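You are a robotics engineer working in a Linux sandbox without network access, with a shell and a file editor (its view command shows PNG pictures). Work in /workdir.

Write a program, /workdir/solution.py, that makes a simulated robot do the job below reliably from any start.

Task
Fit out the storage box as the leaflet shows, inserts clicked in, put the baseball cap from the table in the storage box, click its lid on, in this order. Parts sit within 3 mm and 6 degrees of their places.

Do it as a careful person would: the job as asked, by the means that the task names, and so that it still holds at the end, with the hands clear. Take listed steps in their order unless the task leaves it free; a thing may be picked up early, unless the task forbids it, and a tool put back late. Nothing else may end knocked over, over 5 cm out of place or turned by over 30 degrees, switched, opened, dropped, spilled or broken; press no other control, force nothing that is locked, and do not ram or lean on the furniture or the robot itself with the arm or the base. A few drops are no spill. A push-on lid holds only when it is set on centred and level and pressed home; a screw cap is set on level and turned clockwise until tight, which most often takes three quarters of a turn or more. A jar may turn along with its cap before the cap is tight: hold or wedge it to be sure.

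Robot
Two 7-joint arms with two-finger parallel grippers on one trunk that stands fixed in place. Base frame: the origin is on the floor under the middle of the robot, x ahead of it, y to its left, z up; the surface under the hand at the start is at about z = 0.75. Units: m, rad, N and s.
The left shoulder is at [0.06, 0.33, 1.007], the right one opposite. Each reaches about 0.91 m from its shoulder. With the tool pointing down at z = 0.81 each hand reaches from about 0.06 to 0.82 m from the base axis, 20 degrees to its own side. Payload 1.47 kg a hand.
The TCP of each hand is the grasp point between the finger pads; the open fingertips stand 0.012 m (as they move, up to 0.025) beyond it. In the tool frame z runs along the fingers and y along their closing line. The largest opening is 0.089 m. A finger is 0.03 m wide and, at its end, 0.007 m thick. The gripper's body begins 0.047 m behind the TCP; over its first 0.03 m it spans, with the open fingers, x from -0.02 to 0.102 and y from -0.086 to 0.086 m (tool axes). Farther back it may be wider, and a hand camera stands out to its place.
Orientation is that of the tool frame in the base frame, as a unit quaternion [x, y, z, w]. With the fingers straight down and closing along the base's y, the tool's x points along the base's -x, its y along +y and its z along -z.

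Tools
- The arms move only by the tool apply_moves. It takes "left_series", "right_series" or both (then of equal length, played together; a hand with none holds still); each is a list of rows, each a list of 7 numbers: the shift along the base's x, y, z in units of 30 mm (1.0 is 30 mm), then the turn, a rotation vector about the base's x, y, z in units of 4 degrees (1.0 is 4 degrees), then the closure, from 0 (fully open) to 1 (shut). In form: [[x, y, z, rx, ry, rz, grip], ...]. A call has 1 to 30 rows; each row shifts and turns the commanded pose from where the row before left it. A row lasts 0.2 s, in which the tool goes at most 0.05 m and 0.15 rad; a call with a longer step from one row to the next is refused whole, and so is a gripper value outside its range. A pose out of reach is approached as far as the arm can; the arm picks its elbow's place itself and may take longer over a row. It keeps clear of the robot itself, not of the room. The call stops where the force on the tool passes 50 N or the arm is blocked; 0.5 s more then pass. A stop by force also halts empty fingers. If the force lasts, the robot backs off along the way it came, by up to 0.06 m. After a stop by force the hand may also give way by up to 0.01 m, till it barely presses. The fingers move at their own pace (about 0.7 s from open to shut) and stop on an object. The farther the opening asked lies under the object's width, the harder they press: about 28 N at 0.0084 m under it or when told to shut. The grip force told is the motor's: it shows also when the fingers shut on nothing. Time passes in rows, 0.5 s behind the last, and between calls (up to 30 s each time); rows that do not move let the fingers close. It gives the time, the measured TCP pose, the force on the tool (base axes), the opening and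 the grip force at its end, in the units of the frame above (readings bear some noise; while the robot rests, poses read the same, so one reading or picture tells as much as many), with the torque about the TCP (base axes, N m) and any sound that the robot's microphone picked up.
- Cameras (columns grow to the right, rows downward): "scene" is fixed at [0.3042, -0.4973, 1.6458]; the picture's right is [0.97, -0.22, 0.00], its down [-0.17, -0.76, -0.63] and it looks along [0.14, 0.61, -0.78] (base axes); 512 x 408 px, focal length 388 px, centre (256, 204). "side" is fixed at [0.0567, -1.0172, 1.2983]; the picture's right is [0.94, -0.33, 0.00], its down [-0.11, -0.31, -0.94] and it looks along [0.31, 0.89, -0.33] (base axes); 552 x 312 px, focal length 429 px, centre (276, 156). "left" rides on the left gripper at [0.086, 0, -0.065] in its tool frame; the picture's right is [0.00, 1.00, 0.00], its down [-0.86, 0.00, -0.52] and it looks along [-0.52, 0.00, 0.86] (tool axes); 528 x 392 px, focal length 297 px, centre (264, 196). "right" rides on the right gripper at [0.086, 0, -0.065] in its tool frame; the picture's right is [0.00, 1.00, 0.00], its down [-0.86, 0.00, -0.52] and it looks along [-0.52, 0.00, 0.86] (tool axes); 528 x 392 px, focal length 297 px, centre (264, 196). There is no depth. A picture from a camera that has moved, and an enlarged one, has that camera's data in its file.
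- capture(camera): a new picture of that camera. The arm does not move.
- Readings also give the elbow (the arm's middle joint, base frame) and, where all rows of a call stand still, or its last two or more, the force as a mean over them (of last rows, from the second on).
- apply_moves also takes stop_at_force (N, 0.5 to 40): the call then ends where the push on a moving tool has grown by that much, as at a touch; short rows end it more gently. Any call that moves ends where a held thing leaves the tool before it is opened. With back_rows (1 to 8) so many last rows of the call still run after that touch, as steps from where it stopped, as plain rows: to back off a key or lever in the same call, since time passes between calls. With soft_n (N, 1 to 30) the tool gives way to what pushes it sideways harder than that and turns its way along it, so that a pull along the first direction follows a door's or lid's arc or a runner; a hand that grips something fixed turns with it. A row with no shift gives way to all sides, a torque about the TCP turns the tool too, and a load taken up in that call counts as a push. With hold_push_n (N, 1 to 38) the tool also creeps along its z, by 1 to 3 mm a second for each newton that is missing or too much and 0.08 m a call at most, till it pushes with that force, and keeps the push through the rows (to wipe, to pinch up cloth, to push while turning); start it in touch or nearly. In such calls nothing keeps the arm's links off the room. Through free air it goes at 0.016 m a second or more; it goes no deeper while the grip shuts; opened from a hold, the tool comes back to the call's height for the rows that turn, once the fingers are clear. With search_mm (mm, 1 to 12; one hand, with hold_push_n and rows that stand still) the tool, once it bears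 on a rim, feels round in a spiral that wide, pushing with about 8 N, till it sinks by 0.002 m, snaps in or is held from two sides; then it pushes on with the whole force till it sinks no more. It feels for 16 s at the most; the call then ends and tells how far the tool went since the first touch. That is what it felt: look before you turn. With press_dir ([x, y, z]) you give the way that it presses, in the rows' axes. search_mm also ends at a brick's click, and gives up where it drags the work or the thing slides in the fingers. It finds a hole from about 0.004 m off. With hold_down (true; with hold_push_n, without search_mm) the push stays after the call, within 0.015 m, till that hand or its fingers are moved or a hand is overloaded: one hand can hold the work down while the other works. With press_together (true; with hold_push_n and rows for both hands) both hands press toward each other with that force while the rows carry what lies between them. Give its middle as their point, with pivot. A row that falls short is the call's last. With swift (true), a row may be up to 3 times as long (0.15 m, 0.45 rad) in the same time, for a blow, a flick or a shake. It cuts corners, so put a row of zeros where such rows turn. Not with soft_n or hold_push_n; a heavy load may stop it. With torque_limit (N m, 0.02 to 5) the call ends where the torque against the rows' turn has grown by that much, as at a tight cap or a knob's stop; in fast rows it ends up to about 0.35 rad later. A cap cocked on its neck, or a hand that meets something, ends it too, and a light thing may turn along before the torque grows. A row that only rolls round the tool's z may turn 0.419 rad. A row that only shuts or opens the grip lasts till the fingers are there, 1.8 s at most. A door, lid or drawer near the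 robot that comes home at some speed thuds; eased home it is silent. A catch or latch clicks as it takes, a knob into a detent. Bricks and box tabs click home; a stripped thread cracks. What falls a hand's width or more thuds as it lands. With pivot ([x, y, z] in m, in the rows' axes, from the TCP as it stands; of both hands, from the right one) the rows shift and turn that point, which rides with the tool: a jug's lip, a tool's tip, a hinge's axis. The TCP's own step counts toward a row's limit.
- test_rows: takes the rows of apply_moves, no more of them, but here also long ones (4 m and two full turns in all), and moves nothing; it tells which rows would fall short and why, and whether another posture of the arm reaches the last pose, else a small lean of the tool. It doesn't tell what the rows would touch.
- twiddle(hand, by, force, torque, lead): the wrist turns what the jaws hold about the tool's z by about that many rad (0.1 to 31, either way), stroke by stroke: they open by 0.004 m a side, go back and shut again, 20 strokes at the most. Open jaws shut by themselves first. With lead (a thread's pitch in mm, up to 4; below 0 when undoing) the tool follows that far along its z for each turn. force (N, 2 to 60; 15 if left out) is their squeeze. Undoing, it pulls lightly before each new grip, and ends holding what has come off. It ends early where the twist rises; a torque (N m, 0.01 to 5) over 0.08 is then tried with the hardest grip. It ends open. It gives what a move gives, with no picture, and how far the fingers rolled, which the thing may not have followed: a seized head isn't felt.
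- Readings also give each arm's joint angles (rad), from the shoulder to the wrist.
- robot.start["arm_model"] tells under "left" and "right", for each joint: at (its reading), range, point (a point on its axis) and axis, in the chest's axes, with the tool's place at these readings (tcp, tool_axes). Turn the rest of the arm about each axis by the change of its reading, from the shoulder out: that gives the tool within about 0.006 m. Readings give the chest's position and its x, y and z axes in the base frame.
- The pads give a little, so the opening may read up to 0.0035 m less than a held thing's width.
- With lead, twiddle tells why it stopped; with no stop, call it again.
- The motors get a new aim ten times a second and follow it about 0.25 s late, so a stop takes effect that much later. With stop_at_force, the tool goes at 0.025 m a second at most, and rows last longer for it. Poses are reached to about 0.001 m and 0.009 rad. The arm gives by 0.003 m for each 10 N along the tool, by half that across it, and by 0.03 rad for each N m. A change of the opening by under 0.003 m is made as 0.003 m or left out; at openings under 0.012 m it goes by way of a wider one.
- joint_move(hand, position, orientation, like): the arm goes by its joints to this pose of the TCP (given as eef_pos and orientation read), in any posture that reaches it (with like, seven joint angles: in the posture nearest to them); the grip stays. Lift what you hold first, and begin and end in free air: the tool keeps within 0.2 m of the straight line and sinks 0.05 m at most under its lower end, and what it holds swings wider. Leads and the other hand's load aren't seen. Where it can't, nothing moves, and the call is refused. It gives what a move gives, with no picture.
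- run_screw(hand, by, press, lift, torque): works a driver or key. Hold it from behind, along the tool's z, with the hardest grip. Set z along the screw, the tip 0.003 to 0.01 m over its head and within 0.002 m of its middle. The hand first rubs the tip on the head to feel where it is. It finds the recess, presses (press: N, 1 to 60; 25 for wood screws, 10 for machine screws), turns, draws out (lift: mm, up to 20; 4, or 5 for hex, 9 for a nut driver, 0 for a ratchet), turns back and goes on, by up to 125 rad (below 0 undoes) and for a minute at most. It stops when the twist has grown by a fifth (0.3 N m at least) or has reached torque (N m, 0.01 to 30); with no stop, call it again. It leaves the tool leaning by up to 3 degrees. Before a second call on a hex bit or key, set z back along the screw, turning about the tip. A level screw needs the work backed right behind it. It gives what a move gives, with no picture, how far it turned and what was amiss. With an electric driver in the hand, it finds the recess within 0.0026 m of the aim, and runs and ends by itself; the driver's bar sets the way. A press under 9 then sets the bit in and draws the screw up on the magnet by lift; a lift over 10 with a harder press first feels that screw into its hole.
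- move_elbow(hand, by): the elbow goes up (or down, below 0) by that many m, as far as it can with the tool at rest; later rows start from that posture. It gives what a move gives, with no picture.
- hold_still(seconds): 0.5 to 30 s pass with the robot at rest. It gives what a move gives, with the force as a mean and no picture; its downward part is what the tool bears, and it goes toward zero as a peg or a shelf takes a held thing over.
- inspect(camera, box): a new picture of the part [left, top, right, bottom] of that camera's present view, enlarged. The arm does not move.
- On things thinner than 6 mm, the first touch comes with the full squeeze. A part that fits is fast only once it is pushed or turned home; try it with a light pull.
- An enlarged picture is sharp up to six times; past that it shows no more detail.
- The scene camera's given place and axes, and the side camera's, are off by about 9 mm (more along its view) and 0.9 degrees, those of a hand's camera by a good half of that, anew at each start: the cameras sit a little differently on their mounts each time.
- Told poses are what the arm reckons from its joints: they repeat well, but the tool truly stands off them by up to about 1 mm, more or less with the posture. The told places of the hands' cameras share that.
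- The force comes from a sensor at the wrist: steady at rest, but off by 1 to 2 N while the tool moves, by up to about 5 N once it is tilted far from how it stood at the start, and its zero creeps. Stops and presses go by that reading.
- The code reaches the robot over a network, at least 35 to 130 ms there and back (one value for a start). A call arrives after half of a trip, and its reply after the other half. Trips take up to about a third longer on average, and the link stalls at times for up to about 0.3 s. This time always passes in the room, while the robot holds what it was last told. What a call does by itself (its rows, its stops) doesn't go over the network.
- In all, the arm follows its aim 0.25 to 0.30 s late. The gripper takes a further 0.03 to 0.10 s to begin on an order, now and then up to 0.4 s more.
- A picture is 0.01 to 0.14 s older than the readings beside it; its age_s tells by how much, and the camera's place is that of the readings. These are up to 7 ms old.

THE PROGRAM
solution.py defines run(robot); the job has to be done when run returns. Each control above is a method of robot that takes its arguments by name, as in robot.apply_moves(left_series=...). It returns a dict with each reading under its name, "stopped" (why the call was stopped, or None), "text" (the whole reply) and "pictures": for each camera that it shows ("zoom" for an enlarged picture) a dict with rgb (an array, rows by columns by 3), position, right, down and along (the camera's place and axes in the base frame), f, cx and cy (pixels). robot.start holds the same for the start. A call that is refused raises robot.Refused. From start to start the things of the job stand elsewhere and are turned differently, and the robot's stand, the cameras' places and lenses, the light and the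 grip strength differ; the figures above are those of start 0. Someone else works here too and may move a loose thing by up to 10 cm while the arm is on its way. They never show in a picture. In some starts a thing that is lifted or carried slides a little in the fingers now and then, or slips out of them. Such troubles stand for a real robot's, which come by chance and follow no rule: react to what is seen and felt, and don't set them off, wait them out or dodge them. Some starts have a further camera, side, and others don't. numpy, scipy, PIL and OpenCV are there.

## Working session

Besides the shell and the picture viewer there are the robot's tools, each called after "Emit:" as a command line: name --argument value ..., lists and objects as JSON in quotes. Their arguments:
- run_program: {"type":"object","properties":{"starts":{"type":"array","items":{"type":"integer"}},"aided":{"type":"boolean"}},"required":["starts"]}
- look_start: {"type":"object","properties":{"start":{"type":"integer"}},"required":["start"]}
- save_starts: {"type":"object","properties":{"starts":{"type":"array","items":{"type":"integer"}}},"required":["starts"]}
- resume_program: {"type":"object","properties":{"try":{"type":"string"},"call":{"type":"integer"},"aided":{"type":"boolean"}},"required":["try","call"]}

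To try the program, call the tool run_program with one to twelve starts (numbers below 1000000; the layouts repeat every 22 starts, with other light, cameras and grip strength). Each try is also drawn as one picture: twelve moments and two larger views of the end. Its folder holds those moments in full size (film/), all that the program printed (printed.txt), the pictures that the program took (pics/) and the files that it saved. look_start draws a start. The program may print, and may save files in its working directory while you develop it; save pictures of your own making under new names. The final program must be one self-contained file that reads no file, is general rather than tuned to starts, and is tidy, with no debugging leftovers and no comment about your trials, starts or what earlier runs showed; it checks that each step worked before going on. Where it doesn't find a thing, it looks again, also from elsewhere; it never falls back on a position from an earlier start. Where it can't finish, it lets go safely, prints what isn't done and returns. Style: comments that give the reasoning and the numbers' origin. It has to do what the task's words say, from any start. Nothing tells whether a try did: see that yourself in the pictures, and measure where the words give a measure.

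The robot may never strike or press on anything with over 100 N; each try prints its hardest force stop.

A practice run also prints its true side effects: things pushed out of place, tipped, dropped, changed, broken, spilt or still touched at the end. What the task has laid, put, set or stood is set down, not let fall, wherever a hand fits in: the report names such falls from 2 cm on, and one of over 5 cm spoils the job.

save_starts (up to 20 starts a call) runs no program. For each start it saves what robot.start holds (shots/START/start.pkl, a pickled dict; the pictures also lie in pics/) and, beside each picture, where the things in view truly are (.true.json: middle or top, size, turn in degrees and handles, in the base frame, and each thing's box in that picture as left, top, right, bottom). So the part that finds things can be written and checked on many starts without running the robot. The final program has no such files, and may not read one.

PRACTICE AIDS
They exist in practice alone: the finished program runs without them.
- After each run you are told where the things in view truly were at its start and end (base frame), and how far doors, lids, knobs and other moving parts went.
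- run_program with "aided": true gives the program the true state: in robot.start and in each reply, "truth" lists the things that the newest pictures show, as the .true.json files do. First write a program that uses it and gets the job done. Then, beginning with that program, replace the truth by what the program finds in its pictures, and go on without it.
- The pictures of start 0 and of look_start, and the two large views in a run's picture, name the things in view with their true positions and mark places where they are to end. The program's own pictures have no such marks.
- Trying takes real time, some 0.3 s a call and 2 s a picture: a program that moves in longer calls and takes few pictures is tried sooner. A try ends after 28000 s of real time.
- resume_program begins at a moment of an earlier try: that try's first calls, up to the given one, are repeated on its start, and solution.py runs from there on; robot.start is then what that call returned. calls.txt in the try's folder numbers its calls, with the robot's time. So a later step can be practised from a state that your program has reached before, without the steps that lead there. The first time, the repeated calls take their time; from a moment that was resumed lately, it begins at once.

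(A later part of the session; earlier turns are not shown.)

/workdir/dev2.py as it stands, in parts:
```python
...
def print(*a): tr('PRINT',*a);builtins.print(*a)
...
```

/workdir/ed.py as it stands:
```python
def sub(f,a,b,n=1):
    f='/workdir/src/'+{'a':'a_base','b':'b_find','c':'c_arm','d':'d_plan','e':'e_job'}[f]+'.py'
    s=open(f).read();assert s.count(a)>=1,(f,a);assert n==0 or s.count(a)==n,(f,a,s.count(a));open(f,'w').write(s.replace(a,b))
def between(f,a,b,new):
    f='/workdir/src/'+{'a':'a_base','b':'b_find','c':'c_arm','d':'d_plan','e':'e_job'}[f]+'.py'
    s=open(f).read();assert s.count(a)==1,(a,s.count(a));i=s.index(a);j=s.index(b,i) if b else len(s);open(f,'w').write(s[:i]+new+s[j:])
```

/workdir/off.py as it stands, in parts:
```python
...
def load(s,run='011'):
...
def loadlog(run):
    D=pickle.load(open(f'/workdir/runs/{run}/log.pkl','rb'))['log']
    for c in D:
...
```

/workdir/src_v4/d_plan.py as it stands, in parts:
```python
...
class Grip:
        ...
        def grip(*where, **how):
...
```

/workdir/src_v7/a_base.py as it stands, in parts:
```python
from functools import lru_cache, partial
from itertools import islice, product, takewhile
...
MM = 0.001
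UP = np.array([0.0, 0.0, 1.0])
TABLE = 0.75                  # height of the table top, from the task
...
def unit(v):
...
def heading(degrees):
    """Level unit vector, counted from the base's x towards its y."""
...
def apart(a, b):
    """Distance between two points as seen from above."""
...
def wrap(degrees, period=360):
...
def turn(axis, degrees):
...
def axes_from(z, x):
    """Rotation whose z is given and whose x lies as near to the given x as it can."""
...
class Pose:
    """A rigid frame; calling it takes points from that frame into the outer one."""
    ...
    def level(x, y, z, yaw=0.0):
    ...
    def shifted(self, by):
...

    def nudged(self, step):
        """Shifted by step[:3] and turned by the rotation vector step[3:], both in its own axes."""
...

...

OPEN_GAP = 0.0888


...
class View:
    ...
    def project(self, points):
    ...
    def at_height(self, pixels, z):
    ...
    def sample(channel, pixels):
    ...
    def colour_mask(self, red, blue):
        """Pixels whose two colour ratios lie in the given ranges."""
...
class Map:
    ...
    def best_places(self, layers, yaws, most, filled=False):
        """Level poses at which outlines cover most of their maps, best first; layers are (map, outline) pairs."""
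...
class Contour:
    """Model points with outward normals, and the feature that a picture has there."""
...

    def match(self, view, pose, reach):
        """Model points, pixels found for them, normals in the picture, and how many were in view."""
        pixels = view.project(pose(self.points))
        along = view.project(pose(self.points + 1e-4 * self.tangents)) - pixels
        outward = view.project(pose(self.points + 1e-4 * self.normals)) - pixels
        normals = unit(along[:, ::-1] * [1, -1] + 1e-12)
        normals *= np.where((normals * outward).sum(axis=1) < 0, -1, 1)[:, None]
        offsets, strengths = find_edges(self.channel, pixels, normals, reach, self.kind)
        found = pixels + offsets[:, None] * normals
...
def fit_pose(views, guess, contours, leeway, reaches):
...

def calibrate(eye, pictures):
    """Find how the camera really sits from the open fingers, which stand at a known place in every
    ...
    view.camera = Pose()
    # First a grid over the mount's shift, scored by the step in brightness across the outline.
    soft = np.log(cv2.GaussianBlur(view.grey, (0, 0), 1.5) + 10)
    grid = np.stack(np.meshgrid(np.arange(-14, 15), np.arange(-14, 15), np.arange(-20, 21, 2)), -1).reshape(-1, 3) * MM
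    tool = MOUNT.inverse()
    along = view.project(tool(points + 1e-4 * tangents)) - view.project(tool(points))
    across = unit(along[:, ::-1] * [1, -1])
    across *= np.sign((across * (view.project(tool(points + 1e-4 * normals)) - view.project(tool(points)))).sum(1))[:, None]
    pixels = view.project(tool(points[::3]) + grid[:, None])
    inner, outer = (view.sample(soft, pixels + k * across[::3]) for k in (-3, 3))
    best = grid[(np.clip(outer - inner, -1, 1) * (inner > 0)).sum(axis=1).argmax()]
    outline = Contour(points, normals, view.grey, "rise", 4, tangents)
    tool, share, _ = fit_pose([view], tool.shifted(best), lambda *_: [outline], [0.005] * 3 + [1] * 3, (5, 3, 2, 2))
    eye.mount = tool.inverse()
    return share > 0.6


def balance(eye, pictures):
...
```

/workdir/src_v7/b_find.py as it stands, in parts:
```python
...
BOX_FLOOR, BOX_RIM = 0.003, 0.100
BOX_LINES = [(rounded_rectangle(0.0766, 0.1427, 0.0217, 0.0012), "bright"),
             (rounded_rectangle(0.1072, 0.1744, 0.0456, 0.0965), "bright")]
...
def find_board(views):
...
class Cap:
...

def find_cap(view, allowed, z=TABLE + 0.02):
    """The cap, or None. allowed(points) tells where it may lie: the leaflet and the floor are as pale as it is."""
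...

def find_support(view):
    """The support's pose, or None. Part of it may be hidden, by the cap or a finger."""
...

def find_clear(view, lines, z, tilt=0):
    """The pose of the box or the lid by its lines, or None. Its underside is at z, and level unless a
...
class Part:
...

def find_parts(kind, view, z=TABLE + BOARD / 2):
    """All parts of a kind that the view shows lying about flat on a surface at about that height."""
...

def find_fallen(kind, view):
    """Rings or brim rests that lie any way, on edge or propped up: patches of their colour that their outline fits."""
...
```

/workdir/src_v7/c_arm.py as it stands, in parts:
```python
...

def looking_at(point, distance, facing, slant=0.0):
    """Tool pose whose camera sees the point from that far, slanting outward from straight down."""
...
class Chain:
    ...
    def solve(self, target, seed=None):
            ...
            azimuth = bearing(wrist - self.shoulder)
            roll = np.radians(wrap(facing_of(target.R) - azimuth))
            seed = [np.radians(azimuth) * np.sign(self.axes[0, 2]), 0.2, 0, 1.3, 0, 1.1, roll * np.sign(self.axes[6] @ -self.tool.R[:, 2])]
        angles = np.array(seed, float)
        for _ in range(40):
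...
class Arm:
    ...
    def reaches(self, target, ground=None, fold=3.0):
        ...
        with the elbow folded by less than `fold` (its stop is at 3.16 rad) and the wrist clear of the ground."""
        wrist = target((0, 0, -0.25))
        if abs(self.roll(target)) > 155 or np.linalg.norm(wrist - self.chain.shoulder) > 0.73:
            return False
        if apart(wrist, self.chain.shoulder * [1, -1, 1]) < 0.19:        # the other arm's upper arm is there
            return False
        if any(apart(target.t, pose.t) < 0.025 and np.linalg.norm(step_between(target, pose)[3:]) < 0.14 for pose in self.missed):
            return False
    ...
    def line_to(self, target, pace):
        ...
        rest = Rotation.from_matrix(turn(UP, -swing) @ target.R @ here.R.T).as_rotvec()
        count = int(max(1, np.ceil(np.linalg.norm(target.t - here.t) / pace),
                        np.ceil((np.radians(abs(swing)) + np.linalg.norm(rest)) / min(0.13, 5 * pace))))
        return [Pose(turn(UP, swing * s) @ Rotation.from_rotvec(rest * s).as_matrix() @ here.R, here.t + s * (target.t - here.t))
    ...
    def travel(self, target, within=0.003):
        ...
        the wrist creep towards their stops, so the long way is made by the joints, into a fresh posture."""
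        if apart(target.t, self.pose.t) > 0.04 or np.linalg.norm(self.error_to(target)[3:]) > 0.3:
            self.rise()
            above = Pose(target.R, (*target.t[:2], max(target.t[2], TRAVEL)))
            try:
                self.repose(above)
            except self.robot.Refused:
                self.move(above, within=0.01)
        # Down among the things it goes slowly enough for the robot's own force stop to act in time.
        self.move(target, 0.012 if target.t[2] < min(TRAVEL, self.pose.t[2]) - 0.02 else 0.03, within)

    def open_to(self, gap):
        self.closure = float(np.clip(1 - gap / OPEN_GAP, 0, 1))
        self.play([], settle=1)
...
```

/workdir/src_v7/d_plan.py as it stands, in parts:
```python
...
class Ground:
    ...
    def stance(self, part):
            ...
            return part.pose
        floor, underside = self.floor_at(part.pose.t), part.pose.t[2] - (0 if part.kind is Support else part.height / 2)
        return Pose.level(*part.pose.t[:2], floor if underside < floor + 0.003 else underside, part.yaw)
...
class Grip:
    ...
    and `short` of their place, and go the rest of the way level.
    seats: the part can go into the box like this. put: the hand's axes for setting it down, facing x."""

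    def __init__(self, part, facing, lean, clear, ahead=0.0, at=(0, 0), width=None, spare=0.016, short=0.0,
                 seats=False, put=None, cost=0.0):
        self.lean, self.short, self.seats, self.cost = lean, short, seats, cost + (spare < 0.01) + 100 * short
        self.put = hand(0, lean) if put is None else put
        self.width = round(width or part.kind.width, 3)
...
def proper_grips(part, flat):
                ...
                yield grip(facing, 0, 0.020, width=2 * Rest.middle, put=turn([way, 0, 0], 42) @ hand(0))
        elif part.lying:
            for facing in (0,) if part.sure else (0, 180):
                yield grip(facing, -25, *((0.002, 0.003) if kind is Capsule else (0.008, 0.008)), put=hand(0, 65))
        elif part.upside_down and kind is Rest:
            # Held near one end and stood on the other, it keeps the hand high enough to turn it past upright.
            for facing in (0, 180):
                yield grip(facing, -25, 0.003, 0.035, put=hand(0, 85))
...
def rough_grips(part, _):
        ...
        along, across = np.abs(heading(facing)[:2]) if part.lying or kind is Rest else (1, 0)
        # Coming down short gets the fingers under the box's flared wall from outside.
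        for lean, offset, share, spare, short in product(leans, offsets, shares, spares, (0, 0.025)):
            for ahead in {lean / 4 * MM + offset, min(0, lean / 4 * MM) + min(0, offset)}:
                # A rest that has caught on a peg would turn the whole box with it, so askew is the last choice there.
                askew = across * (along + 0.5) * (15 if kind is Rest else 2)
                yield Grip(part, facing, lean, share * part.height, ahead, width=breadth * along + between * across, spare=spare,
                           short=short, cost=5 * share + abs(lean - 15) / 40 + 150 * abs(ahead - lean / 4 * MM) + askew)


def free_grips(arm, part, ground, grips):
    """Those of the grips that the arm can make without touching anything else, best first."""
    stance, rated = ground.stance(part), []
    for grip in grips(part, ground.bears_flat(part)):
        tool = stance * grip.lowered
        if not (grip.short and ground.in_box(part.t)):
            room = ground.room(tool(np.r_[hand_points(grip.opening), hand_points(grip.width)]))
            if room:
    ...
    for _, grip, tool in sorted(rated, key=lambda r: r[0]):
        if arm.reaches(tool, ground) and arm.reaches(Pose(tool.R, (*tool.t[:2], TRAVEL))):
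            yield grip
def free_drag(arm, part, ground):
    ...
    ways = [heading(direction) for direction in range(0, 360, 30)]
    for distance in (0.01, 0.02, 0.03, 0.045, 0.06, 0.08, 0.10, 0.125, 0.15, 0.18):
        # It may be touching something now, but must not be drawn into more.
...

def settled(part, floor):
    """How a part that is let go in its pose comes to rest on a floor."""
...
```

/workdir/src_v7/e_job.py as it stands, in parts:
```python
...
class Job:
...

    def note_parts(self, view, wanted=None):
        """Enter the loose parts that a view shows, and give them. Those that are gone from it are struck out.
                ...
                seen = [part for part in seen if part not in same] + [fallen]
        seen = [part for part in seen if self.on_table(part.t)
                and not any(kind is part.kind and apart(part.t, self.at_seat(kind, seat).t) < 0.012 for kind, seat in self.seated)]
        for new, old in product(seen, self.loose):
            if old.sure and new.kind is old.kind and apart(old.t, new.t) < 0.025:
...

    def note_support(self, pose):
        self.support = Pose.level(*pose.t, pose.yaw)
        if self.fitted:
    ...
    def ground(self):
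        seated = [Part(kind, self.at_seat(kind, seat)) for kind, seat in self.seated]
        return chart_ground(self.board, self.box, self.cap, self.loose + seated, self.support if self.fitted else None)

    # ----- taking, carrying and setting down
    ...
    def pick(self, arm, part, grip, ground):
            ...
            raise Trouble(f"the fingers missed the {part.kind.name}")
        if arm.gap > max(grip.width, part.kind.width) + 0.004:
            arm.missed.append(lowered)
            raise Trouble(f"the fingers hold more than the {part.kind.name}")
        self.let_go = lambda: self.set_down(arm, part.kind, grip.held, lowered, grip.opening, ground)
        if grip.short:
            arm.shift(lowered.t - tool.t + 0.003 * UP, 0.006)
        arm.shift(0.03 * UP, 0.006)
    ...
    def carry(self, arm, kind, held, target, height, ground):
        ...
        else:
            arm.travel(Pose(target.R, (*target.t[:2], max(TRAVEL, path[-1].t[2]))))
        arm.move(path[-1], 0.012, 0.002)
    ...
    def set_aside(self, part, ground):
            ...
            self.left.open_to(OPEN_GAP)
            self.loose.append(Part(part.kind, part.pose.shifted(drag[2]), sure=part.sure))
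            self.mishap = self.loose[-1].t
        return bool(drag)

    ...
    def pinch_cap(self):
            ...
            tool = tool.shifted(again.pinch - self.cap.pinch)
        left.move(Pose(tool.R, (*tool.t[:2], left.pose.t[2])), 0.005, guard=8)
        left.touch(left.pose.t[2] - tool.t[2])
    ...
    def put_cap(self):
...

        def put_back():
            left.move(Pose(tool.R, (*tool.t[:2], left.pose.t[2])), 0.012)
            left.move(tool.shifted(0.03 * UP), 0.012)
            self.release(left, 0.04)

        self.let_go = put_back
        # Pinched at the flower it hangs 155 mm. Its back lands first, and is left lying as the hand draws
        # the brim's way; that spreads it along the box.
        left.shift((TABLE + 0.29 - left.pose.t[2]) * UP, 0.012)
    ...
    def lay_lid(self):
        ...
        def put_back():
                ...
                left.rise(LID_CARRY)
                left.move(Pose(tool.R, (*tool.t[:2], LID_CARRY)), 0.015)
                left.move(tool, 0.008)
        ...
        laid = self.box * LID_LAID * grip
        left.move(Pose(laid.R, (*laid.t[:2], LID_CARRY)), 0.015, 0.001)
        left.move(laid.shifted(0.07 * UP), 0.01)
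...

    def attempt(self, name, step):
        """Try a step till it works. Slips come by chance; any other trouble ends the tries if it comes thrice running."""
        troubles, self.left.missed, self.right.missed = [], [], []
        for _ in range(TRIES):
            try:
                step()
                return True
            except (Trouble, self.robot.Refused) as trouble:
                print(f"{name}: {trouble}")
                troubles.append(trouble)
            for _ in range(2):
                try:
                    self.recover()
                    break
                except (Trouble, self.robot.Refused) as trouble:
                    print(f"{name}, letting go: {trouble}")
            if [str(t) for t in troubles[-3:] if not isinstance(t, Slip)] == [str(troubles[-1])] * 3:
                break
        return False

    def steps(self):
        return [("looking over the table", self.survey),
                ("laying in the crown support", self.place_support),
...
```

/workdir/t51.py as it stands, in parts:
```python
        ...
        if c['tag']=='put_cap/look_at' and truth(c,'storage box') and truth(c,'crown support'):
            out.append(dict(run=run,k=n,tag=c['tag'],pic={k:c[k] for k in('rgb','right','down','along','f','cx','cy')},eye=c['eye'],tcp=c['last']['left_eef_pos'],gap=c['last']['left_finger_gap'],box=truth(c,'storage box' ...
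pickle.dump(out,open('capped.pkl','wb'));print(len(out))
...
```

Emit:
run_program --starts '[53]' --aided true

```text
start 53: the program ran to its end; ended at 21 s after 10 calls; force stops 0; side effects: none; picture: runs/044_start53/film.png
truly, at the start (base frame, m): storage box middle [0.457, 0.298, 0.8], turned -90.0 degrees; crown support middle [0.4, 0.08, 0.779], turned 91.0 degrees; brim rest middle [0.294, -0.309, 0.768], turned -45.0 degrees; cedar ring middle [0.272, -0.2, 0.766], turned -92.0 degrees; drying capsule middle [0.408, -0.244, 0.768], turned 54.0 degrees; cedar ring middle [0.407, -0.331, 0.763], turned -1.0 degrees; drying capsule middle [0.345, -0.199, 0.768], turned -114.0 degrees; baseball cap middle [0.66, 0.045, 0.766], its own corners [[0.522, 0.125, 0.766], [0.525, -0.022, 0.757], [0.74, -0.03, 0.768], [0.734, 0.101, 0.756]], 73% lying open; storage box top [0.457, 0.298, 0.753], turned -90.0 degrees; box lid middle [0.405, 0.613, 0.758], turned -92.0 degrees; cap storage board middle [0.346, -0.077, 0.754], turned -92.0 degrees
truly, at the end (base frame, m): storage box middle [0.457, 0.298, 0.8], turned -90.0 degrees; crown support middle [0.4, 0.08, 0.779], turned 91.0 degrees; brim rest middle [0.294, -0.309, 0.768], turned -45.0 degrees; cedar ring middle [0.272, -0.2, 0.766], turned -92.0 degrees; drying capsule middle [0.408, -0.244, 0.768], turned 54.0 degrees; cedar ring middle [0.407, -0.331, 0.763], turned -1.0 degrees; drying capsule middle [0.345, -0.199, 0.768], turned -114.0 degrees; baseball cap middle [0.66, 0.045, 0.766], its own corners [[0.522, 0.125, 0.766], [0.525, -0.022, 0.757], [0.74, -0.03, 0.768], [0.734, 0.101, 0.756]], 73% lying open; storage box top [0.457, 0.298, 0.753], turned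 -90.0 degrees; box lid middle [0.405, 0.613, 0.758], turned -92.0 degrees; cap storage board middle [0.346, -0.077, 0.754], turned -92.0 degrees; cap brush middle [0.509, -0.628, 0.766], turned -62.0 degrees; lint roller roll middle [0.522, -0.807, 0.776], turned to 0.0 degrees (shut 0.0, open 360.0); lint roller middle [0.515, -0.858, 0.776], turned 82.0 degrees; sponge middle [0.69, -0.685, 0.766]
truly, parts that move: lint roller roll turns from 0 (shut) to 360 (open) degrees: 0 at the start, 0 to 0 on the way, 0 at the end
start [-0.164 -0.805  0.394  2.932  0.047  0.414  0.424]
low [ 0.145 -0.353 -0.178  2.88  -1.545  0.185  1.7  ]
folded [ 0.429 -0.773 -0.29   2.875 -0.85   0.597  1.037]
target [ 0.76  -0.154 -0.     2.399 -0.001  0.46   0.001]
direct ok [ 0.757 -0.154  0.003  2.398 -0.002  0.461  0.002]
```

```bash
cd /workdir && python3 - <<'E'
from ed import *
sub('a',"from functools import lru_cache, partial","from contextlib import suppress\nfrom functools import lru_cache, partial")
sub('c',"""            except self.robot.Refused:
                self.move(above, within=0.01)
""","""            except self.robot.Refused:
                # Where the joints find no way, a straight line mostly does, or ends where they find one.
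                self.follow(self.line_to(above, 0.03))
                with suppress(self.robot.Refused):
                    self.repose(above)
                self.move(above, within=max(within, 0.01))
""")
sub('c',"""        if apart(wrist, self.chain.shoulder * [1, -1, 1]) < 0.19:        # the other arm's upper arm is there
            return False
""","""        # The trunk stands at the origin, and the other arm's upper arm at the mirror image of this shoulder.
        if min(apart(p, body) for p in (wrist, target.t) for body in ((0, 0), self.chain.shoulder * [1, -1, 1])) < 0.19:
            return False
""")
sub('d',"""        # Coming down short gets the fingers under the box's flared wall from outside.
        for lean, offset, share, spare, short in product(leans, offsets, shares, spares, (0, 0.025)):
            for ahead in {lean / 4 * MM + offset, min(0, lean / 4 * MM) + min(0, offset)}:
                # A rest that has caught on a peg would turn the whole box with it, so askew is the last choice there.
                askew = across * (along + 0.5) * (15 if kind is Rest else 2)
                yield Grip(part, facing, lean, share * part.height, ahead, width=breadth * along + between * across, spare=spare,
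                           short=short, cost=5 * share + abs(lean - 15) / 40 + 150 * abs(ahead - lean / 4 * MM) + askew)
""","""        # A rest that has caught on a peg would turn the whole box with it, so askew is the last choice there.
        askew = across * (along + 0.5) * (15 if kind is Rest else 2)
        if kind is not Rest and not part.lying:
            # Pinched along its slope, a propped-up ring springs out of the fingers like a pip.
            askew = 20 * abs(heading(facing + 90) @ part.pose.R[:, 2])
        # Coming down short gets the fingers under the box's flared wall from outside.
        for lean, offset, share, spare, short in product(leans, offsets, shares, spares, (0, 0.025)):
            middle = lean / 4 * MM                # leaning, the pads' middle lies this far behind their tips
            for ahead in {middle + offset, min(0, middle) + min(0, offset)}:
                cost = askew + 5 * share + abs(lean - 15) / 40 + 150 * abs(ahead - middle)
                yield Grip(part, facing, lean, share * part.height, ahead, width=breadth * along + between * across,
                           spare=spare, short=short, cost=cost)
""")
sub('e',"""        if arm.gap > max(grip.width, part.kind.width) + 0.004:
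""","""        slant = 0 if part.lying else part.height * abs(tool.R[:, 1] @ seen.pose.R[:, 2])
        if arm.gap > max(grip.width, part.kind.width) + slant + 0.004:
""")
sub('e',"""        self.let_go = lambda: self.set_down(arm, part.kind, grip.held, lowered, grip.opening, ground)
        if grip.short:
""","""
        def put_back():
            self.set_down(arm, part.kind, grip.held, lowered, grip.opening, ground)
            self.note_part(part)

        self.let_go = put_back
        if grip.short:
""")
sub('e',"""    def note_support(self, pose):
""","""    def note_part(self, part):
        \"\"\"Enter a part where the hand has left it, and look for it there next.\"\"\"
        self.left_at = part.t
        if part.kind is Support:
            self.support = part.pose
        else:
            self.loose.append(part)

    def note_support(self, pose):
""")
E
grep -n "mishap" src/e_job.py; awk 'length>120' src/*.py | wc -l;  awk 'length>130' src/*.py | wc -l
```

```text
30:        self.mishap = None                        # where the hand was when something last went wrong
73:        mishap, self.mishap = self.mishap, None
74:        return point if mishap is None else mishap
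266:                    self.mishap = spot[1].t
276:            self.mishap = self.loose[-1].t
346:        support = None if self.mishap is None else self.seek(Support)
365:        if self.mishap is not None:
668:        arm, self.mishap = self.arm, self.arm.pose.t
672:            self.mishap = arm.pose.t
30
6
```

```bash
cd /workdir && sed -i 's/self\.mishap/self.left_at/g' src/e_job.py && sed -i '/^ *tr(/d' src/e_job.py && python3 - <<'E'
from ed import *
sub('e',"self.left_at = None                        # where the hand was when something last went wrong","self.left_at = None                       # where the hand has left or lost a thing, till that is looked for")
sub('e',"""        mishap, self.left_at = self.left_at, None
        return point if mishap is None else mishap
""","""        left_at, self.left_at = self.left_at, None
        return point if left_at is None else left_at
""")
sub('e',"""                    if part.kind is Support:
                        self.support = spot[1].pose
                    else:
                        self.loose.append(spot[1])
                    self.left_at = spot[1].t
""","""                    self.note_part(spot[1])
""")
sub('e',"""            self.loose.append(Part(part.kind, part.pose.shifted(drag[2]), sure=part.sure))
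            self.left_at = self.loose[-1].t
""","""            self.note_part(Part(part.kind, part.pose.shifted(drag[2]), sure=part.sure))
""")
E
awk 'length>120 {print FILENAME":"FNR": "$0}' src/*.py
```

```text
src/a_base.py:401:     across *= np.sign((across * (view.project(tool(points + 1e-4 * normals)) - view.project(tool(points)))).sum(1))[:, None]
src/a_base.py:414:     colours = np.concatenate([np.stack([cv2.blur(c, (5, 5))[view.free > 0] for c in (view.red, view.blue)], 1) for view in views])
src/b_find.py:50:     fits = [fit_pose(views, Pose.level(*guess.t[:2], TABLE, guess.yaw), contours, [0.02, 0.02, 0, 0, 0, 4], (14, 6, 3, 2))
src/b_find.py:108:         return [fit_pose([view], guess.nudged(np.radians([0, 0, 0, *tilt, 0])), lambda v, p: support_contours(v, p, False), leeway, reaches)
src/b_find.py:109:                 for guess in chart.best_places([(score, SUPPORT_OUTLINE[0])], range(0, 180, 3), 1, filled=True) for tilt in tilts]
src/b_find.py:142:     ridges = np.clip(fine - coarse, -0.012, 0.012) * view.free * (1 - cv2.dilate(step.astype(np.uint8), np.ones((5, 5))))
src/b_find.py:257:         return view.sample(view.colour_mask(*self.kind.colour), pixels).sum() > 0.5 * view.sample(view.free, pixels).sum()
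src/b_find.py:309:         return [Contour(whole.points[foot], whole.normals[foot], np.maximum(view.warmth, 0), "fall", 1.5, whole.tangents[foot])]
src/b_find.py:356:     parts = [Part.fitted(kind, view, guesses, [0.004, 0.004, 0.004, 6, 6, 6], (4, 2, 2)) for guesses in kind.guesses(view, z)]
src/b_find.py:373:             guesses = [Pose(turn(UP, longest) @ turn([0, 1, 0], pitch) @ turn([1, 0, 0], roll), view.at_height(pixel, TABLE + z))
src/b_find.py:376:             parts = [Part.fitted(kind, view, [guess], [0.004, 0.004, 0.01, 12, 12, 12], (6, 3, 2, 2)) for guess in guesses]
src/c_arm.py:47:         for point, axis, R in zip(self.points, self.axes, Rotation.from_rotvec(self.axes * (angles - self.at)[:, None]).as_matrix()):
src/c_arm.py:60:             seed = [np.radians(azimuth) * np.sign(self.axes[0, 2]), 0.2, 0, 1.3, 0, 1.1, roll * np.sign(self.axes[6] @ -self.tool.R[:, 2])]
src/c_arm.py:147:         if any(apart(target.t, pose.t) < 0.025 and np.linalg.norm(step_between(target, pose)[3:]) < 0.14 for pose in self.missed):
src/c_arm.py:197:         return [Pose(turn(UP, swing * s) @ Rotation.from_rotvec(rest * s).as_matrix() @ here.R, here.t + s * (target.t - here.t))
src/d_plan.py:89:         return [Pose(pose.R, (*pose.t[:2], z)) for pose, z in zip(poses[:1] * len(climb) + poses, np.r_[climb, heights])]
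src/d_plan.py:196:             yield Grip(part, facing, lean, clear, at=(x, y), spare=spare, cost=40 * abs(y - 0.04) + abs(lean) / 50 + 100 * clear)
src/d_plan.py:251:                                 if all(ground.room(tool(hand_points(0)) + share * by) for share in (0, 0.5, 1)) and arm.reaches(tool, ground)),
src/d_plan.py:261:     R = axes_from(axis * [1, 1, 0], np.cross(axis, UP)) if part.lying else axes_from(np.sign(axis[2]) * UP, part.pose.R[:, 0])
src/d_plan.py:262:     return Part(part.kind, Pose(R, (*part.t[:2], floor + (0 if part.kind is Support else part.height / 2))), sure=part.sure)
src/d_plan.py:305:     """The tool in the lid's frame, its fingers level and turned that far from the lid's length towards the robot's right."""
src/d_plan.py:382:         if not meets(corners + by, cap.outline) and not (distance and meets(np.r_[corners + by / 8, corners + by], walls)):
src/e_job.py:7: LOOKOUTS = [np.array([x, y, TABLE]) for x, y in ((0.42, -0.36), (0.45, -0.12), (0.35, -0.55), (0.70, -0.25), (0.50, 0.0),
src/e_job.py:77:         """Which points are neither on the leaflet, whose drawings look like the parts, nor beyond the table's near edge."""
src/e_job.py:79:         behind_box = (x > self.box.t[0] + 0.19) & (y > self.box.t[1] - 0.17) if self.box else (x > self.board.t[0] + 0.38)
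src/e_job.py:95:                 and not any(kind is part.kind and apart(part.t, self.at_seat(kind, seat).t) < 0.012 for kind, seat in self.seated)]
src/e_job.py:119:         fits = [fit_pose([view], self.support.shifted([x, y, 0]), support_contours, [0.003, 0.003, 0.001, 0.2, 0.2, 1], (8, 4, 2, 2))
src/e_job.py:170:         self.board = find_board(views) or self.search("board", lambda view: find_board([view]), LOOKOUTS[1], LOOKOUT_HEIGHT)
src/e_job.py:388:         rise = self.fingertips_on(home((0, 0, kind.middle)), hand(facing_of(left.pose.R), 15), max(0, kind.width - 0.026))
src/e_job.py:668:         """Try a step till it works. Slips come by chance; any other trouble ends the tries if it comes thrice running."""
```

```bash
cd /workdir && python3 - <<'E'
from ed import *
# ---------------- a
s=open('src/a_base.py').read()
doc='''"""Fit out the cap storage box, put the baseball cap in and click the lid on.

The leaflet's order: the blue crown support goes into the box, the brim rest onto its two near pegs,
a cedar ring onto each of its middle pegs and a drying capsule into each of its sockets. Then come the
cap and the lid.

Everything is measured with the hand cameras, by fitting the things' known outlines to the pictures' edges.
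The fixed cameras are too far off for the 2 mm that a peg allows, and the clear box hardly shows in them.
The left arm does all work in the box; the right one passes on what the left can't reach. A part that lies
on its side or upside down is first set down turned. Each step is checked by sight, touch or click, and a
step that fails begins again with a fresh look.

Units are metres, degrees and newtons, in the base frame, unless a comment says otherwise.
"""
'''
open('src/a_base.py','w').write(doc+s)
sub('a','''    along = view.project(tool(points + 1e-4 * tangents)) - view.project(tool(points))
    across = unit(along[:, ::-1] * [1, -1])
    across *= np.sign((across * (view.project(tool(points + 1e-4 * normals)) - view.project(tool(points)))).sum(1))[:, None]
    pixels = view.project(tool(points[::3]) + grid[:, None])
    inner, outer = (view.sample(soft, pixels + k * across[::3]) for k in (-3, 3))
    best = grid[(np.clip(outer - inner, -1, 1) * (inner > 0)).sum(axis=1).argmax()]
    outline = Contour(points, normals, view.grey, "rise", 4, tangents)
''','''    outline = Contour(points, normals, view.grey, "rise", 4, tangents)
    across = outline.in_picture(view, tool)[1]
    pixels = view.project(tool(points[::3]) + grid[:, None])
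    inner, outer = (view.sample(soft, pixels + k * across[::3]) for k in (-3, 3))
    best = grid[(np.clip(outer - inner, -1, 1) * (inner > 0)).sum(axis=1).argmax()]
''')
sub('a','''    # First a grid over the mount's shift, scored by the step in brightness across the outline.
''','''    # First a grid over the mount's shift, scored by the step in brightness across the outline. It spans
    # three times the 5 mm that the camera is said to be off, and more along its view.
''')
sub('a','''    def match(self, view, pose, reach):
        """Model points, pixels found for them, normals in the picture, and how many were in view."""
        pixels = view.project(pose(self.points))
        along = view.project(pose(self.points + 1e-4 * self.tangents)) - pixels
        outward = view.project(pose(self.points + 1e-4 * self.normals)) - pixels
        normals = unit(along[:, ::-1] * [1, -1] + 1e-12)
        normals *= np.where((normals * outward).sum(axis=1) < 0, -1, 1)[:, None]
''','''    def in_picture(self, view, pose):
        """The points' pixels, and their outward normals in the picture."""
        pixels = view.project(pose(self.points))
        along = view.project(pose(self.points + 1e-4 * self.tangents)) - pixels
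        outward = view.project(pose(self.points + 1e-4 * self.normals)) - pixels
        normals = unit(along[:, ::-1] * [1, -1] + 1e-12)
        return pixels, normals * np.where((normals * outward).sum(axis=1) < 0, -1, 1)[:, None]

    def match(self, view, pose, reach):
        """Model points, pixels found for them, normals in the picture, and how many were in view."""
        pixels, normals = self.in_picture(view, pose)
''')
sub('a','''    colours = np.concatenate([np.stack([cv2.blur(c, (5, 5))[view.free > 0] for c in (view.red, view.blue)], 1) for view in views])
''','''    colours = np.concatenate([cv2.blur(np.dstack([view.red, view.blue]), (5, 5))[view.free > 0] for view in views])
''')
sub('a','''OPEN_GAP = 0.0888
''','''OPEN_GAP = 0.0888             # as the open gripper reads
''')
# ---------------- b
sub('b','''    fits = [fit_pose(views, Pose.level(*guess.t[:2], TABLE, guess.yaw), contours, [0.02, 0.02, 0, 0, 0, 4], (14, 6, 3, 2))
            for guess in guesses]
''','''    fits = [fit_pose(views, guess.shifted(-BOARD * UP), contours, [0.02, 0.02, 0, 0, 0, 4], (14, 6, 3, 2))
            for guess in guesses]
''')
sub('b','''        return [fit_pose([view], guess.nudged(np.radians([0, 0, 0, *tilt, 0])), lambda v, p: support_contours(v, p, False), leeway, reaches)
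                for guess in chart.best_places([(score, SUPPORT_OUTLINE[0])], range(0, 180, 3), 1, filled=True) for tilt in tilts]
''','''        places = chart.best_places([(score, SUPPORT_OUTLINE[0])], range(0, 180, 3), 1, filled=True)
        guesses = [place.nudged(np.radians([0, 0, 0, *tilt, 0])) for place, tilt in product(places, tilts)]
        return [fit_pose([view], guess, partial(support_contours, sockets=False), leeway, reaches) for guess in guesses]
''')
sub('b','''    ridges = np.clip(fine - coarse, -0.012, 0.012) * view.free * (1 - cv2.dilate(step.astype(np.uint8), np.ones((5, 5))))
''','''    solid = cv2.dilate(step.astype(np.uint8), np.ones((5, 5)))
    ridges = np.clip(fine - coarse, -0.012, 0.012) * view.free * (1 - solid)
''')
sub('b','''        return view.sample(view.colour_mask(*self.kind.colour), pixels).sum() > 0.5 * view.sample(view.free, pixels).sum()
''','''        coloured = view.sample(view.colour_mask(*self.kind.colour), pixels)
        return coloured.sum() > 0.5 * view.sample(view.free, pixels).sum()
''')
sub('b','''        return [Contour(whole.points[foot], whole.normals[foot], np.maximum(view.warmth, 0), "fall", 1.5, whole.tangents[foot])]
''','''        warmth = np.maximum(view.warmth, 0)
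        return [Contour(whole.points[foot], whole.normals[foot], warmth, "fall", 1.5, whole.tangents[foot])]
''')
sub('b','''    parts = [Part.fitted(kind, view, guesses, [0.004, 0.004, 0.004, 6, 6, 6], (4, 2, 2)) for guesses in kind.guesses(view, z)]
''','''    parts = [Part.fitted(kind, view, guesses, [0.004] * 3 + [6] * 3, (4, 2, 2)) for guesses in kind.guesses(view, z)]
''')
sub('b','''            guesses = [Pose(turn(UP, longest) @ turn([0, 1, 0], pitch) @ turn([1, 0, 0], roll), view.at_height(pixel, TABLE + z))
                       for pitch, z in ((0, 0.018), (0, 0.05), (-30, 0.035), (30, 0.035))
                       for roll in (range(0, 360, 45) if kind is Rest else range(-60, 91, 30))]
            parts = [Part.fitted(kind, view, [guess], [0.004, 0.004, 0.01, 12, 12, 12], (6, 3, 2, 2)) for guess in guesses]
''','''            guesses = [Pose(turn(UP, longest) @ turn([0, 1, 0], pitch) @ turn([1, 0, 0], roll),
                            view.at_height(pixel, TABLE + z))
                       for pitch, z in ((0, 0.018), (0, 0.05), (-30, 0.035), (30, 0.035))
                       for roll in (range(0, 360, 45) if kind is Rest else range(-60, 91, 30))]
            parts = [Part.fitted(kind, view, [guess], [0.004, 0.004, 0.01, 12, 12, 12], (6, 3, 2, 2))
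                     for guess in guesses]
''')
# ---------------- c
sub('c','''        for point, axis, R in zip(self.points, self.axes, Rotation.from_rotvec(self.axes * (angles - self.at)[:, None]).as_matrix()):
''','''        turns = Rotation.from_rotvec(self.axes * (angles - self.at)[:, None]).as_matrix()
        for point, axis, R in zip(self.points, self.axes, turns):
''')
sub('c','''            roll = np.radians(wrap(facing_of(target.R) - azimuth))
            seed = [np.radians(azimuth) * np.sign(self.axes[0, 2]), 0.2, 0, 1.3, 0, 1.1, roll * np.sign(self.axes[6] @ -self.tool.R[:, 2])]
''','''            roll = np.radians(wrap(facing_of(target.R) - azimuth)) * np.sign(self.axes[6] @ -self.tool.R[:, 2])
            seed = [np.radians(azimuth) * np.sign(self.axes[0, 2]), 0.2, 0, 1.3, 0, 1.1, roll]
''')
sub('c','''        if any(apart(target.t, pose.t) < 0.025 and np.linalg.norm(step_between(target, pose)[3:]) < 0.14 for pose in self.missed):
''','''        if any(apart(target.t, pose.t) < 0.025 and turn_between(target, pose) < 8 for pose in self.missed):
''')
sub('c','''def looking_at(''','''def turn_between(a, b):
    return np.degrees(np.linalg.norm(step_between(a, b)[3:]))


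def looking_at(''')
sub('c','''np.linalg.norm(self.error_to(target)[3:]) > 0.3:''','''turn_between(target, self.pose) > 17:''')
sub('c','''        return [Pose(turn(UP, swing * s) @ Rotation.from_rotvec(rest * s).as_matrix() @ here.R, here.t + s * (target.t - here.t))
                for s in np.linspace(0, 1, count + 1)]
''','''        return [Pose(turn(UP, swing * s) @ Rotation.from_rotvec(rest * s).as_matrix() @ here.R,
                     here.t + s * (target.t - here.t)) for s in np.linspace(0, 1, count + 1)]
''')
sub('c','''        count = int(max(1, np.ceil(np.linalg.norm(target.t - here.t) / pace),
''','''        # A row may turn by 0.15 rad; at a slow pace it turns less, as if about a point 0.2 m away.
        count = int(max(1, np.ceil(np.linalg.norm(target.t - here.t) / pace),
''')
sub('c','''        wrist = target((0, 0, -0.25))
        if abs(self.roll(target)) > 155 or np.linalg.norm(wrist - self.chain.shoulder) > 0.73:
''','''        wrist = target((0, 0, -0.25))
        # The upper arm and the forearm together reach 0.73 m at most.
        if abs(self.roll(target)) > 155 or np.linalg.norm(wrist - self.chain.shoulder) > 0.73:
''')
# ---------------- d
sub('d','''        return [Pose(pose.R, (*pose.t[:2], z)) for pose, z in zip(poses[:1] * len(climb) + poses, np.r_[climb, heights])]
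''','''        return [pose.at_height(z) for pose, z in zip(poses[:1] * len(climb) + poses, np.r_[climb, heights])]
''')
sub('a','''    def nudged(self, step):''','''    def at_height(self, z):
        return Pose(self.R, (*self.t[:2], z))

    def nudged(self, step):''')
sub('d','''arm.reaches(Pose(tool.R, (*tool.t[:2], TRAVEL)))''','''arm.reaches(tool.at_height(TRAVEL))''')
sub('c','''above = Pose(target.R, (*target.t[:2], max(target.t[2], TRAVEL)))''','''above = target.at_height(max(target.t[2], TRAVEL))''')
sub('e','''arm.travel(Pose(target.R, (*target.t[:2], max(TRAVEL, path[-1].t[2]))))''','''arm.travel(target.at_height(max(TRAVEL, path[-1].t[2])))''')
sub('e','''left.move(Pose(tool.R, (*tool.t[:2], left.pose.t[2])), 0.005, guard=8)''','''left.move(tool.at_height(left.pose.t[2]), 0.005, guard=8)''')
sub('e','''left.move(Pose(tool.R, (*tool.t[:2], left.pose.t[2])), 0.012)''','''left.move(tool.at_height(left.pose.t[2]), 0.012)''')
sub('e','''left.move(Pose(tool.R, (*tool.t[:2], LID_CARRY)), 0.015)''','''left.move(tool.at_height(LID_CARRY), 0.015)''')
sub('e','''left.move(Pose(laid.R, (*laid.t[:2], LID_CARRY)), 0.015, 0.001)''','''left.move(laid.at_height(LID_CARRY), 0.015, 0.001)''')
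sub('d','''            yield Grip(part, facing, lean, clear, at=(x, y), spare=spare, cost=40 * abs(y - 0.04) + abs(lean) / 50 + 100 * clear)
''','''            cost = 40 * abs(y - 0.04) + abs(lean) / 50 + 100 * clear
            yield Grip(part, facing, lean, clear, at=(x, y), spare=spare, cost=cost)
''')
sub('d','''        self.lean, self.short, self.seats, self.cost = lean, short, seats, cost + (spare < 0.01) + 100 * short
''','''        self.short, self.seats, self.cost = short, seats, cost + (spare < 0.01) + 100 * short
''')
sub('d','''    seats: the part can go into the box like this. put: the hand's axes for setting it down, facing x."""
''','''    seats: the part can go into the box like this. put: the hand's axes for setting it down, facing x.
    cost: ranks the grips; 1 is as bad as 8 mm of room round the hand, or as a wrist rolled by 120 degrees."""
''')
between('d','''    for distance in (0.01, 0.02, 0.03, 0.045''','''def settled(''','''
    def passes(tool, by):
        return all(ground.room(tool(hand_points(0)) + share * by) for share in (0, 0.5, 1)) and arm.reaches(tool, ground)

    for distance in (0.01, 0.02, 0.03, 0.045, 0.06, 0.08, 0.10, 0.125, 0.15, 0.18):
        # It may be touching something now, but must not be drawn into more.
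        ways = [way for way in ways if ground.buried(body + distance * way) <= ground.buried(body)]
        for way in ways:
            by = distance * way
            if ground.buried(body + by):
                continue
            hands = (hand(facing, lean) for lean in (0, 15, 30, 45) for facing in range(0, 360, 30))
            touch = next(((point, R) for R in hands for point in points if passes(tips_on(point, R, 0), by)), None)
            if touch and any(free_grips(arm, Part(part.kind, part.pose.shifted(by)), ground, rough_grips)):
                return *touch, by + 0.005 * way
    return None


''')
sub('d','''    R = axes_from(axis * [1, 1, 0], np.cross(axis, UP)) if part.lying else axes_from(np.sign(axis[2]) * UP, part.pose.R[:, 0])
    return Part(part.kind, Pose(R, (*part.t[:2], floor + (0 if part.kind is Support else part.height / 2))), sure=part.sure)
''','''    if part.lying:
        R = axes_from(axis * [1, 1, 0], np.cross(axis, UP))
    else:
        R = axes_from(np.sign(axis[2]) * UP, part.pose.R[:, 0])
    return Part(part.kind, Pose(R, (*part.t[:2], floor + part.height / 2)), sure=part.sure)
''')
sub('d','''part.pose.t[2] - (0 if part.kind is Support else part.height / 2)''','''part.pose.t[2] - part.height / 2''')
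sub('d','''    """The tool in the lid's frame, its fingers level and turned that far from the lid's length towards the robot's right."""
''','''    """The tool in the lid's frame, its fingers level and turned that far to the right from the lid's length."""
''')
sub('d','''        if not meets(corners + by, cap.outline) and not (distance and meets(np.r_[corners + by / 8, corners + by], walls)):
            if not distance or arm.reaches(arm.pose.shifted(by)):
                return by
''','''        if meets(corners + by, cap.outline):
            continue
        swept = np.r_[corners + by / 8, corners + by]
        if not distance or not meets(swept, walls) and arm.reaches(arm.pose.shifted(by)):
            return by
''')
# ---------------- e
sub('e','''LOOKOUTS = [np.array([x, y, TABLE]) for x, y in ((0.42, -0.36), (0.45, -0.12), (0.35, -0.55), (0.70, -0.25), (0.50, 0.0),
                                                 (0.58, 0.30), (0.72, 0.05), (0.32, 0.15), (0.50, 0.62))]
''','''LOOKOUTS = [np.array([x, y, TABLE]) for x, y in (
    (0.42, -0.36), (0.45, -0.12), (0.35, -0.55), (0.70, -0.25),                    # the right arm's
    (0.50, 0.0), (0.58, 0.30), (0.72, 0.05), (0.32, 0.15), (0.50, 0.62))]          # the left arm's
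''')
sub('e','''        """Which points are neither on the leaflet, whose drawings look like the parts, nor beyond the table's near edge."""
        x, y = np.moveaxis(points[..., :2], -1, 0)
        behind_box = (x > self.box.t[0] + 0.19) & (y > self.box.t[1] - 0.17) if self.box else (x > self.board.t[0] + 0.38)
''','''        """Which points are neither off the table nor on the leaflet, whose drawings look like the parts."""
        x, y = np.moveaxis(points[..., :2], -1, 0)
        behind_box = (x > self.box.t[0] + 0.19) & (y > self.box.t[1] - 0.17)
''')
sub('e','''        seen = [part for part in seen if self.on_table(part.t)
                and not any(kind is part.kind and apart(part.t, self.at_seat(kind, seat).t) < 0.012 for kind, seat in self.seated)]
''','''        seen = [part for part in seen if self.on_table(part.t)
                if all(home.kind is not part.kind or apart(part.t, home.t) > 0.012 for home in self.seated_parts())]
''')
sub('e','''    def note_parts(self, view, wanted=None):''','''    def seated_parts(self):
        return [Part(kind, self.at_seat(kind, seat)) for kind, seat in self.seated]

    def note_parts(self, view, wanted=None):''')
sub('e','''        seated = [Part(kind, self.at_seat(kind, seat)) for kind, seat in self.seated]
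        return chart_ground(self.board, self.box, self.cap, self.loose + seated, self.support if self.fitted else None)
''','''        parts = self.loose + self.seated_parts()
        return chart_ground(self.board, self.box, self.cap, parts, self.support if self.fitted else None)
''')
sub('e','''        fits = [fit_pose([view], self.support.shifted([x, y, 0]), support_contours, [0.003, 0.003, 0.001, 0.2, 0.2, 1], (8, 4, 2, 2))
                for x, y in product(shifts, shifts)]
''','''        leeway = [0.003, 0.003, 0.001, 0.2, 0.2, 1]
        fits = [fit_pose([view], self.support.shifted([x, y, 0]), support_contours, leeway, (8, 4, 2, 2))
                for x, y in product(shifts, shifts)]
''')
sub('e','''        self.board = find_board(views) or self.search("board", lambda view: find_board([view]), LOOKOUTS[1], LOOKOUT_HEIGHT)
''','''        self.board = find_board(views)
        if self.board is None:
            self.board = self.search("board", lambda view: find_board([view]), LOOKOUTS[1], LOOKOUT_HEIGHT)
''')
sub('e','''        rise = self.fingertips_on(home((0, 0, kind.middle)), hand(facing_of(left.pose.R), 15), max(0, kind.width - 0.026))
''','''        # The fingers are spread so that they stand on either side of a ring's peg.
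        spread = max(0, kind.width - 0.026)
        rise = self.fingertips_on(home((0, 0, kind.middle)), hand(facing_of(left.pose.R), 15), spread)
''')
between('e','''    def attempt(self, name, step):''','''    def steps(self):''','''    def attempt(self, name, step):
        """Try a step till it works. Slips come by chance; the same other trouble four times running ends the tries."""
        troubles, self.left.missed, self.right.missed = [], [], []
        for _ in range(TRIES):
            try:
                step()
                return True
            # A refused call, or a picture that upsets a fit, must not leave the hand holding something either.
            except Exception as trouble:
                print(f"{name}: {trouble}")
                troubles.append(trouble)
            for _ in range(2):
                try:
                    self.recover()
                    break
                except (Trouble, self.robot.Refused) as trouble:
                    print(f"{name}, letting go: {trouble}")
            if [str(t) for t in troubles[-4:] if not isinstance(t, Slip)] == [str(troubles[-1])] * 4:
                break
        return False

''')
E
cat ed.py; python3 build.py; python3 lint.py; awk 'length>120 {print FILENAME":"FNR": "$0}' src/*.py; python3 --version
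```

```text
def sub(f,a,b,n=1):
    f='/workdir/src/'+{'a':'a_base','b':'b_find','c':'c_arm','d':'d_plan','e':'e_job'}[f]+'.py'
    s=open(f).read();assert s.count(a)>=1,(f,a);assert n==0 or s.count(a)==n,(f,a,s.count(a));open(f,'w').write(s.replace(a,b))
def between(f,a,b,new):
    f='/workdir/src/'+{'a':'a_base','b':'b_find','c':'c_arm','d':'d_plan','e':'e_job'}[f]+'.py'
    s=open(f).read();assert s.count(a)==1,(a,s.count(a));i=s.index(a);j=s.index(b,i) if b else len(s);open(f,'w').write(s[:i]+new+s[j:])
unused {'x', 'run'}
unused attrs set()
unknown attrs {'test_rows', 'start', 'capture', 'joint_move', 'Refused', 'apply_moves'}
src/d_plan.py:245:         return all(ground.room(tool(hand_points(0)) + share * by) for share in (0, 0.5, 1)) and arm.reaches(tool, ground)
Python 3.13.15
```

```bash
cd /workdir && python3 - <<'E'
from ed import *
sub('d','''        return all(ground.room(tool(hand_points(0)) + share * by) for share in (0, 0.5, 1)) and arm.reaches(tool, ground)
''','''        swept = np.concatenate([tool(hand_points(0)) + share * by for share in (0, 0.5, 1)])
        return ground.room(swept) and arm.reaches(tool, ground)
''')
E
cat > t60.py <<'E'
# regression: finders old vs new on logged pictures
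import glob,pickle,sys,numpy as np
def ns(d):
    g={}
    for f in sorted(glob.glob(f'/workdir/{d}/[a-e]_*.py')): exec(compile(open(f).read(),f,'exec'),g)
    return g
A,B=ns(sys.argv[1]),ns('src')
def flat(x):
    if x is None: return [np.nan]
    if isinstance(x,(list,tuple)): return [z for y in x for z in flat(y)]
    if hasattr(x,'pose'): return flat(x.pose)
    if hasattr(x,'R'): return [*x.t,*x.R.ravel()]
    if hasattr(x,'pinch'): return [*x.pinch,x.yaw]
    return list(np.ravel(x))
for run in sys.argv[2:]:
    D=pickle.load(open(f'runs/{run}/log.pkl','rb'))['log'];out=[]
    for g in (A,B):
        r=[];V=[]
        for h in('left','right'):
            e=g['Eye']();ps=[c for c in D if c['cam']==h][:2];r.append([g['calibrate'](e,ps),e.mount]);g['balance'](e,ps);r.append(e.white)
        for c in D[:12]+D[-6:]:
            last=[x for x in D if x['cam']==c['cam']][-1]['eye'];e=g['Eye']();e.mount=g['Pose'](*last[:2]);e.white=last[2]
            v=g['View'](c,e,c['last'][c['cam']+'_eef_pos'],c['last'][c['cam']+'_finger_gap']);V.append(v)
            r+=[g['find_support'](v),g['find_cap'](v,lambda p:p[...,0]>0)]+[g['find_parts'](g[k],v) for k in('Rest','Ring','Capsule')]
        r+=[g['find_board'](V[:4]),g['find_clear'](V[4],g['BOX_LINES'],.75),g['find_fallen'](g['Ring'],V[0])]
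        out.append(r)
    print(run,[ (i,'len') if len(flat(a))!=len(flat(b)) else (i,np.nanmax(np.abs(np.subtract(flat(a),flat(b))))) for i,(a,b) in enumerate(zip(*out)) if len(flat(a))!=len(flat(b)) or not np.allclose(flat(a),flat(b),atol=1e-6,equal_nan=True)])
E
time python3 t60.py src_v7 042_start54 042_start65; cat t44.py | head -50
```

```text
042_start54 []
042_start65 []
import sys;A=sys.argv[1:];sys.argv=sys.argv[:1]
exec(open('t14.py').read().split("if __name__")[0])
def plan(part,g,board):
    o=part.kind.__name__[:3]+':'
    for _ in range(6):
        grip=next((x for x in free_grips(L,part,g,proper_grips) if x.seats),None)
        if grip: return o+'L'
        for grips,arm in product((proper_grips,rough_grips),(L,R) if part.t[1]>-.1 else (R,L)):
            spot=None
            for grip in islice(free_grips(arm,part,g,grips),4):
                spot=free_spot(arm,[L,R],part,grip,g,board.t[0]-.06)
                if spot: break
            if spot: break
        else: return o+'FAIL'
        part=spot[1];o+='%s%s%s>'%(arm.side[0],'' if grips is proper_grips else '~','(lying)' if part.lying else '(inv)' if part.upside_down else '')
    return o+'LOOP'
for s in map(int,A):
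    board,box,cap,sup,parts,l=world(s);out=[];t0=time.time();fit=None
    for kind in(Support,Rest,Ring,Ring,Capsule,Capsule):
        c=[p for p in parts if p.kind is kind]
        if kind is not Support and not c: out.append('none');continue
        part=sup if kind is Support else max(c,key=lambda p:p.pose.t[1])
        if part in parts: parts.remove(part)
        g=chart_ground(board,box,cap,parts,fit);out.append(plan(part,g,board));fit=box.shifted(BOX_FLOOR*UP)
    x,y=box.t[:2]+[-.08,-.16];Z=lambda h:(x,y,TABLE+h);Y=turn(UP,s*37)
    odd=[Part(Ring,Pose(Y@turn([1,0,0],90),Z(.0185))),Part(Ring,Pose(Y@OVER.R,Z(.008)),sure=True),Part(Rest,Pose(turn(UP,s*3-30)@turn([1,0,0],90),Z(.016))),Part(Rest,Pose(turn(UP,s*3-30)@OVER.R,Z(.01))),
         Part(Capsule,fit*Pose.level(*SOCKETS[1],.017)*OVER,sure=True),Part(Ring,fit*Pose.level(*RING_PEGS[s%2],.011)*OVER,sure=True)]
    out+=['|']+[plan(p,g,board) for p in odd]
    g=chart_ground(board,box,cap,[],None)
    out+=[plan(Part(Support,p),g,board) for p in(box*Pose.level(.1,-.03,.05,10)*Pose(turn([0,1,0],35)),box*Pose.level(.03,0,.1,20),box*Pose.level(0,0,.003,180))]
    print(s,' '.join(out),'%.0fs'%(time.time()-t0),flush=True)
real	0m42.578s
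user	0m42.836s
sys	0m0.652s
```

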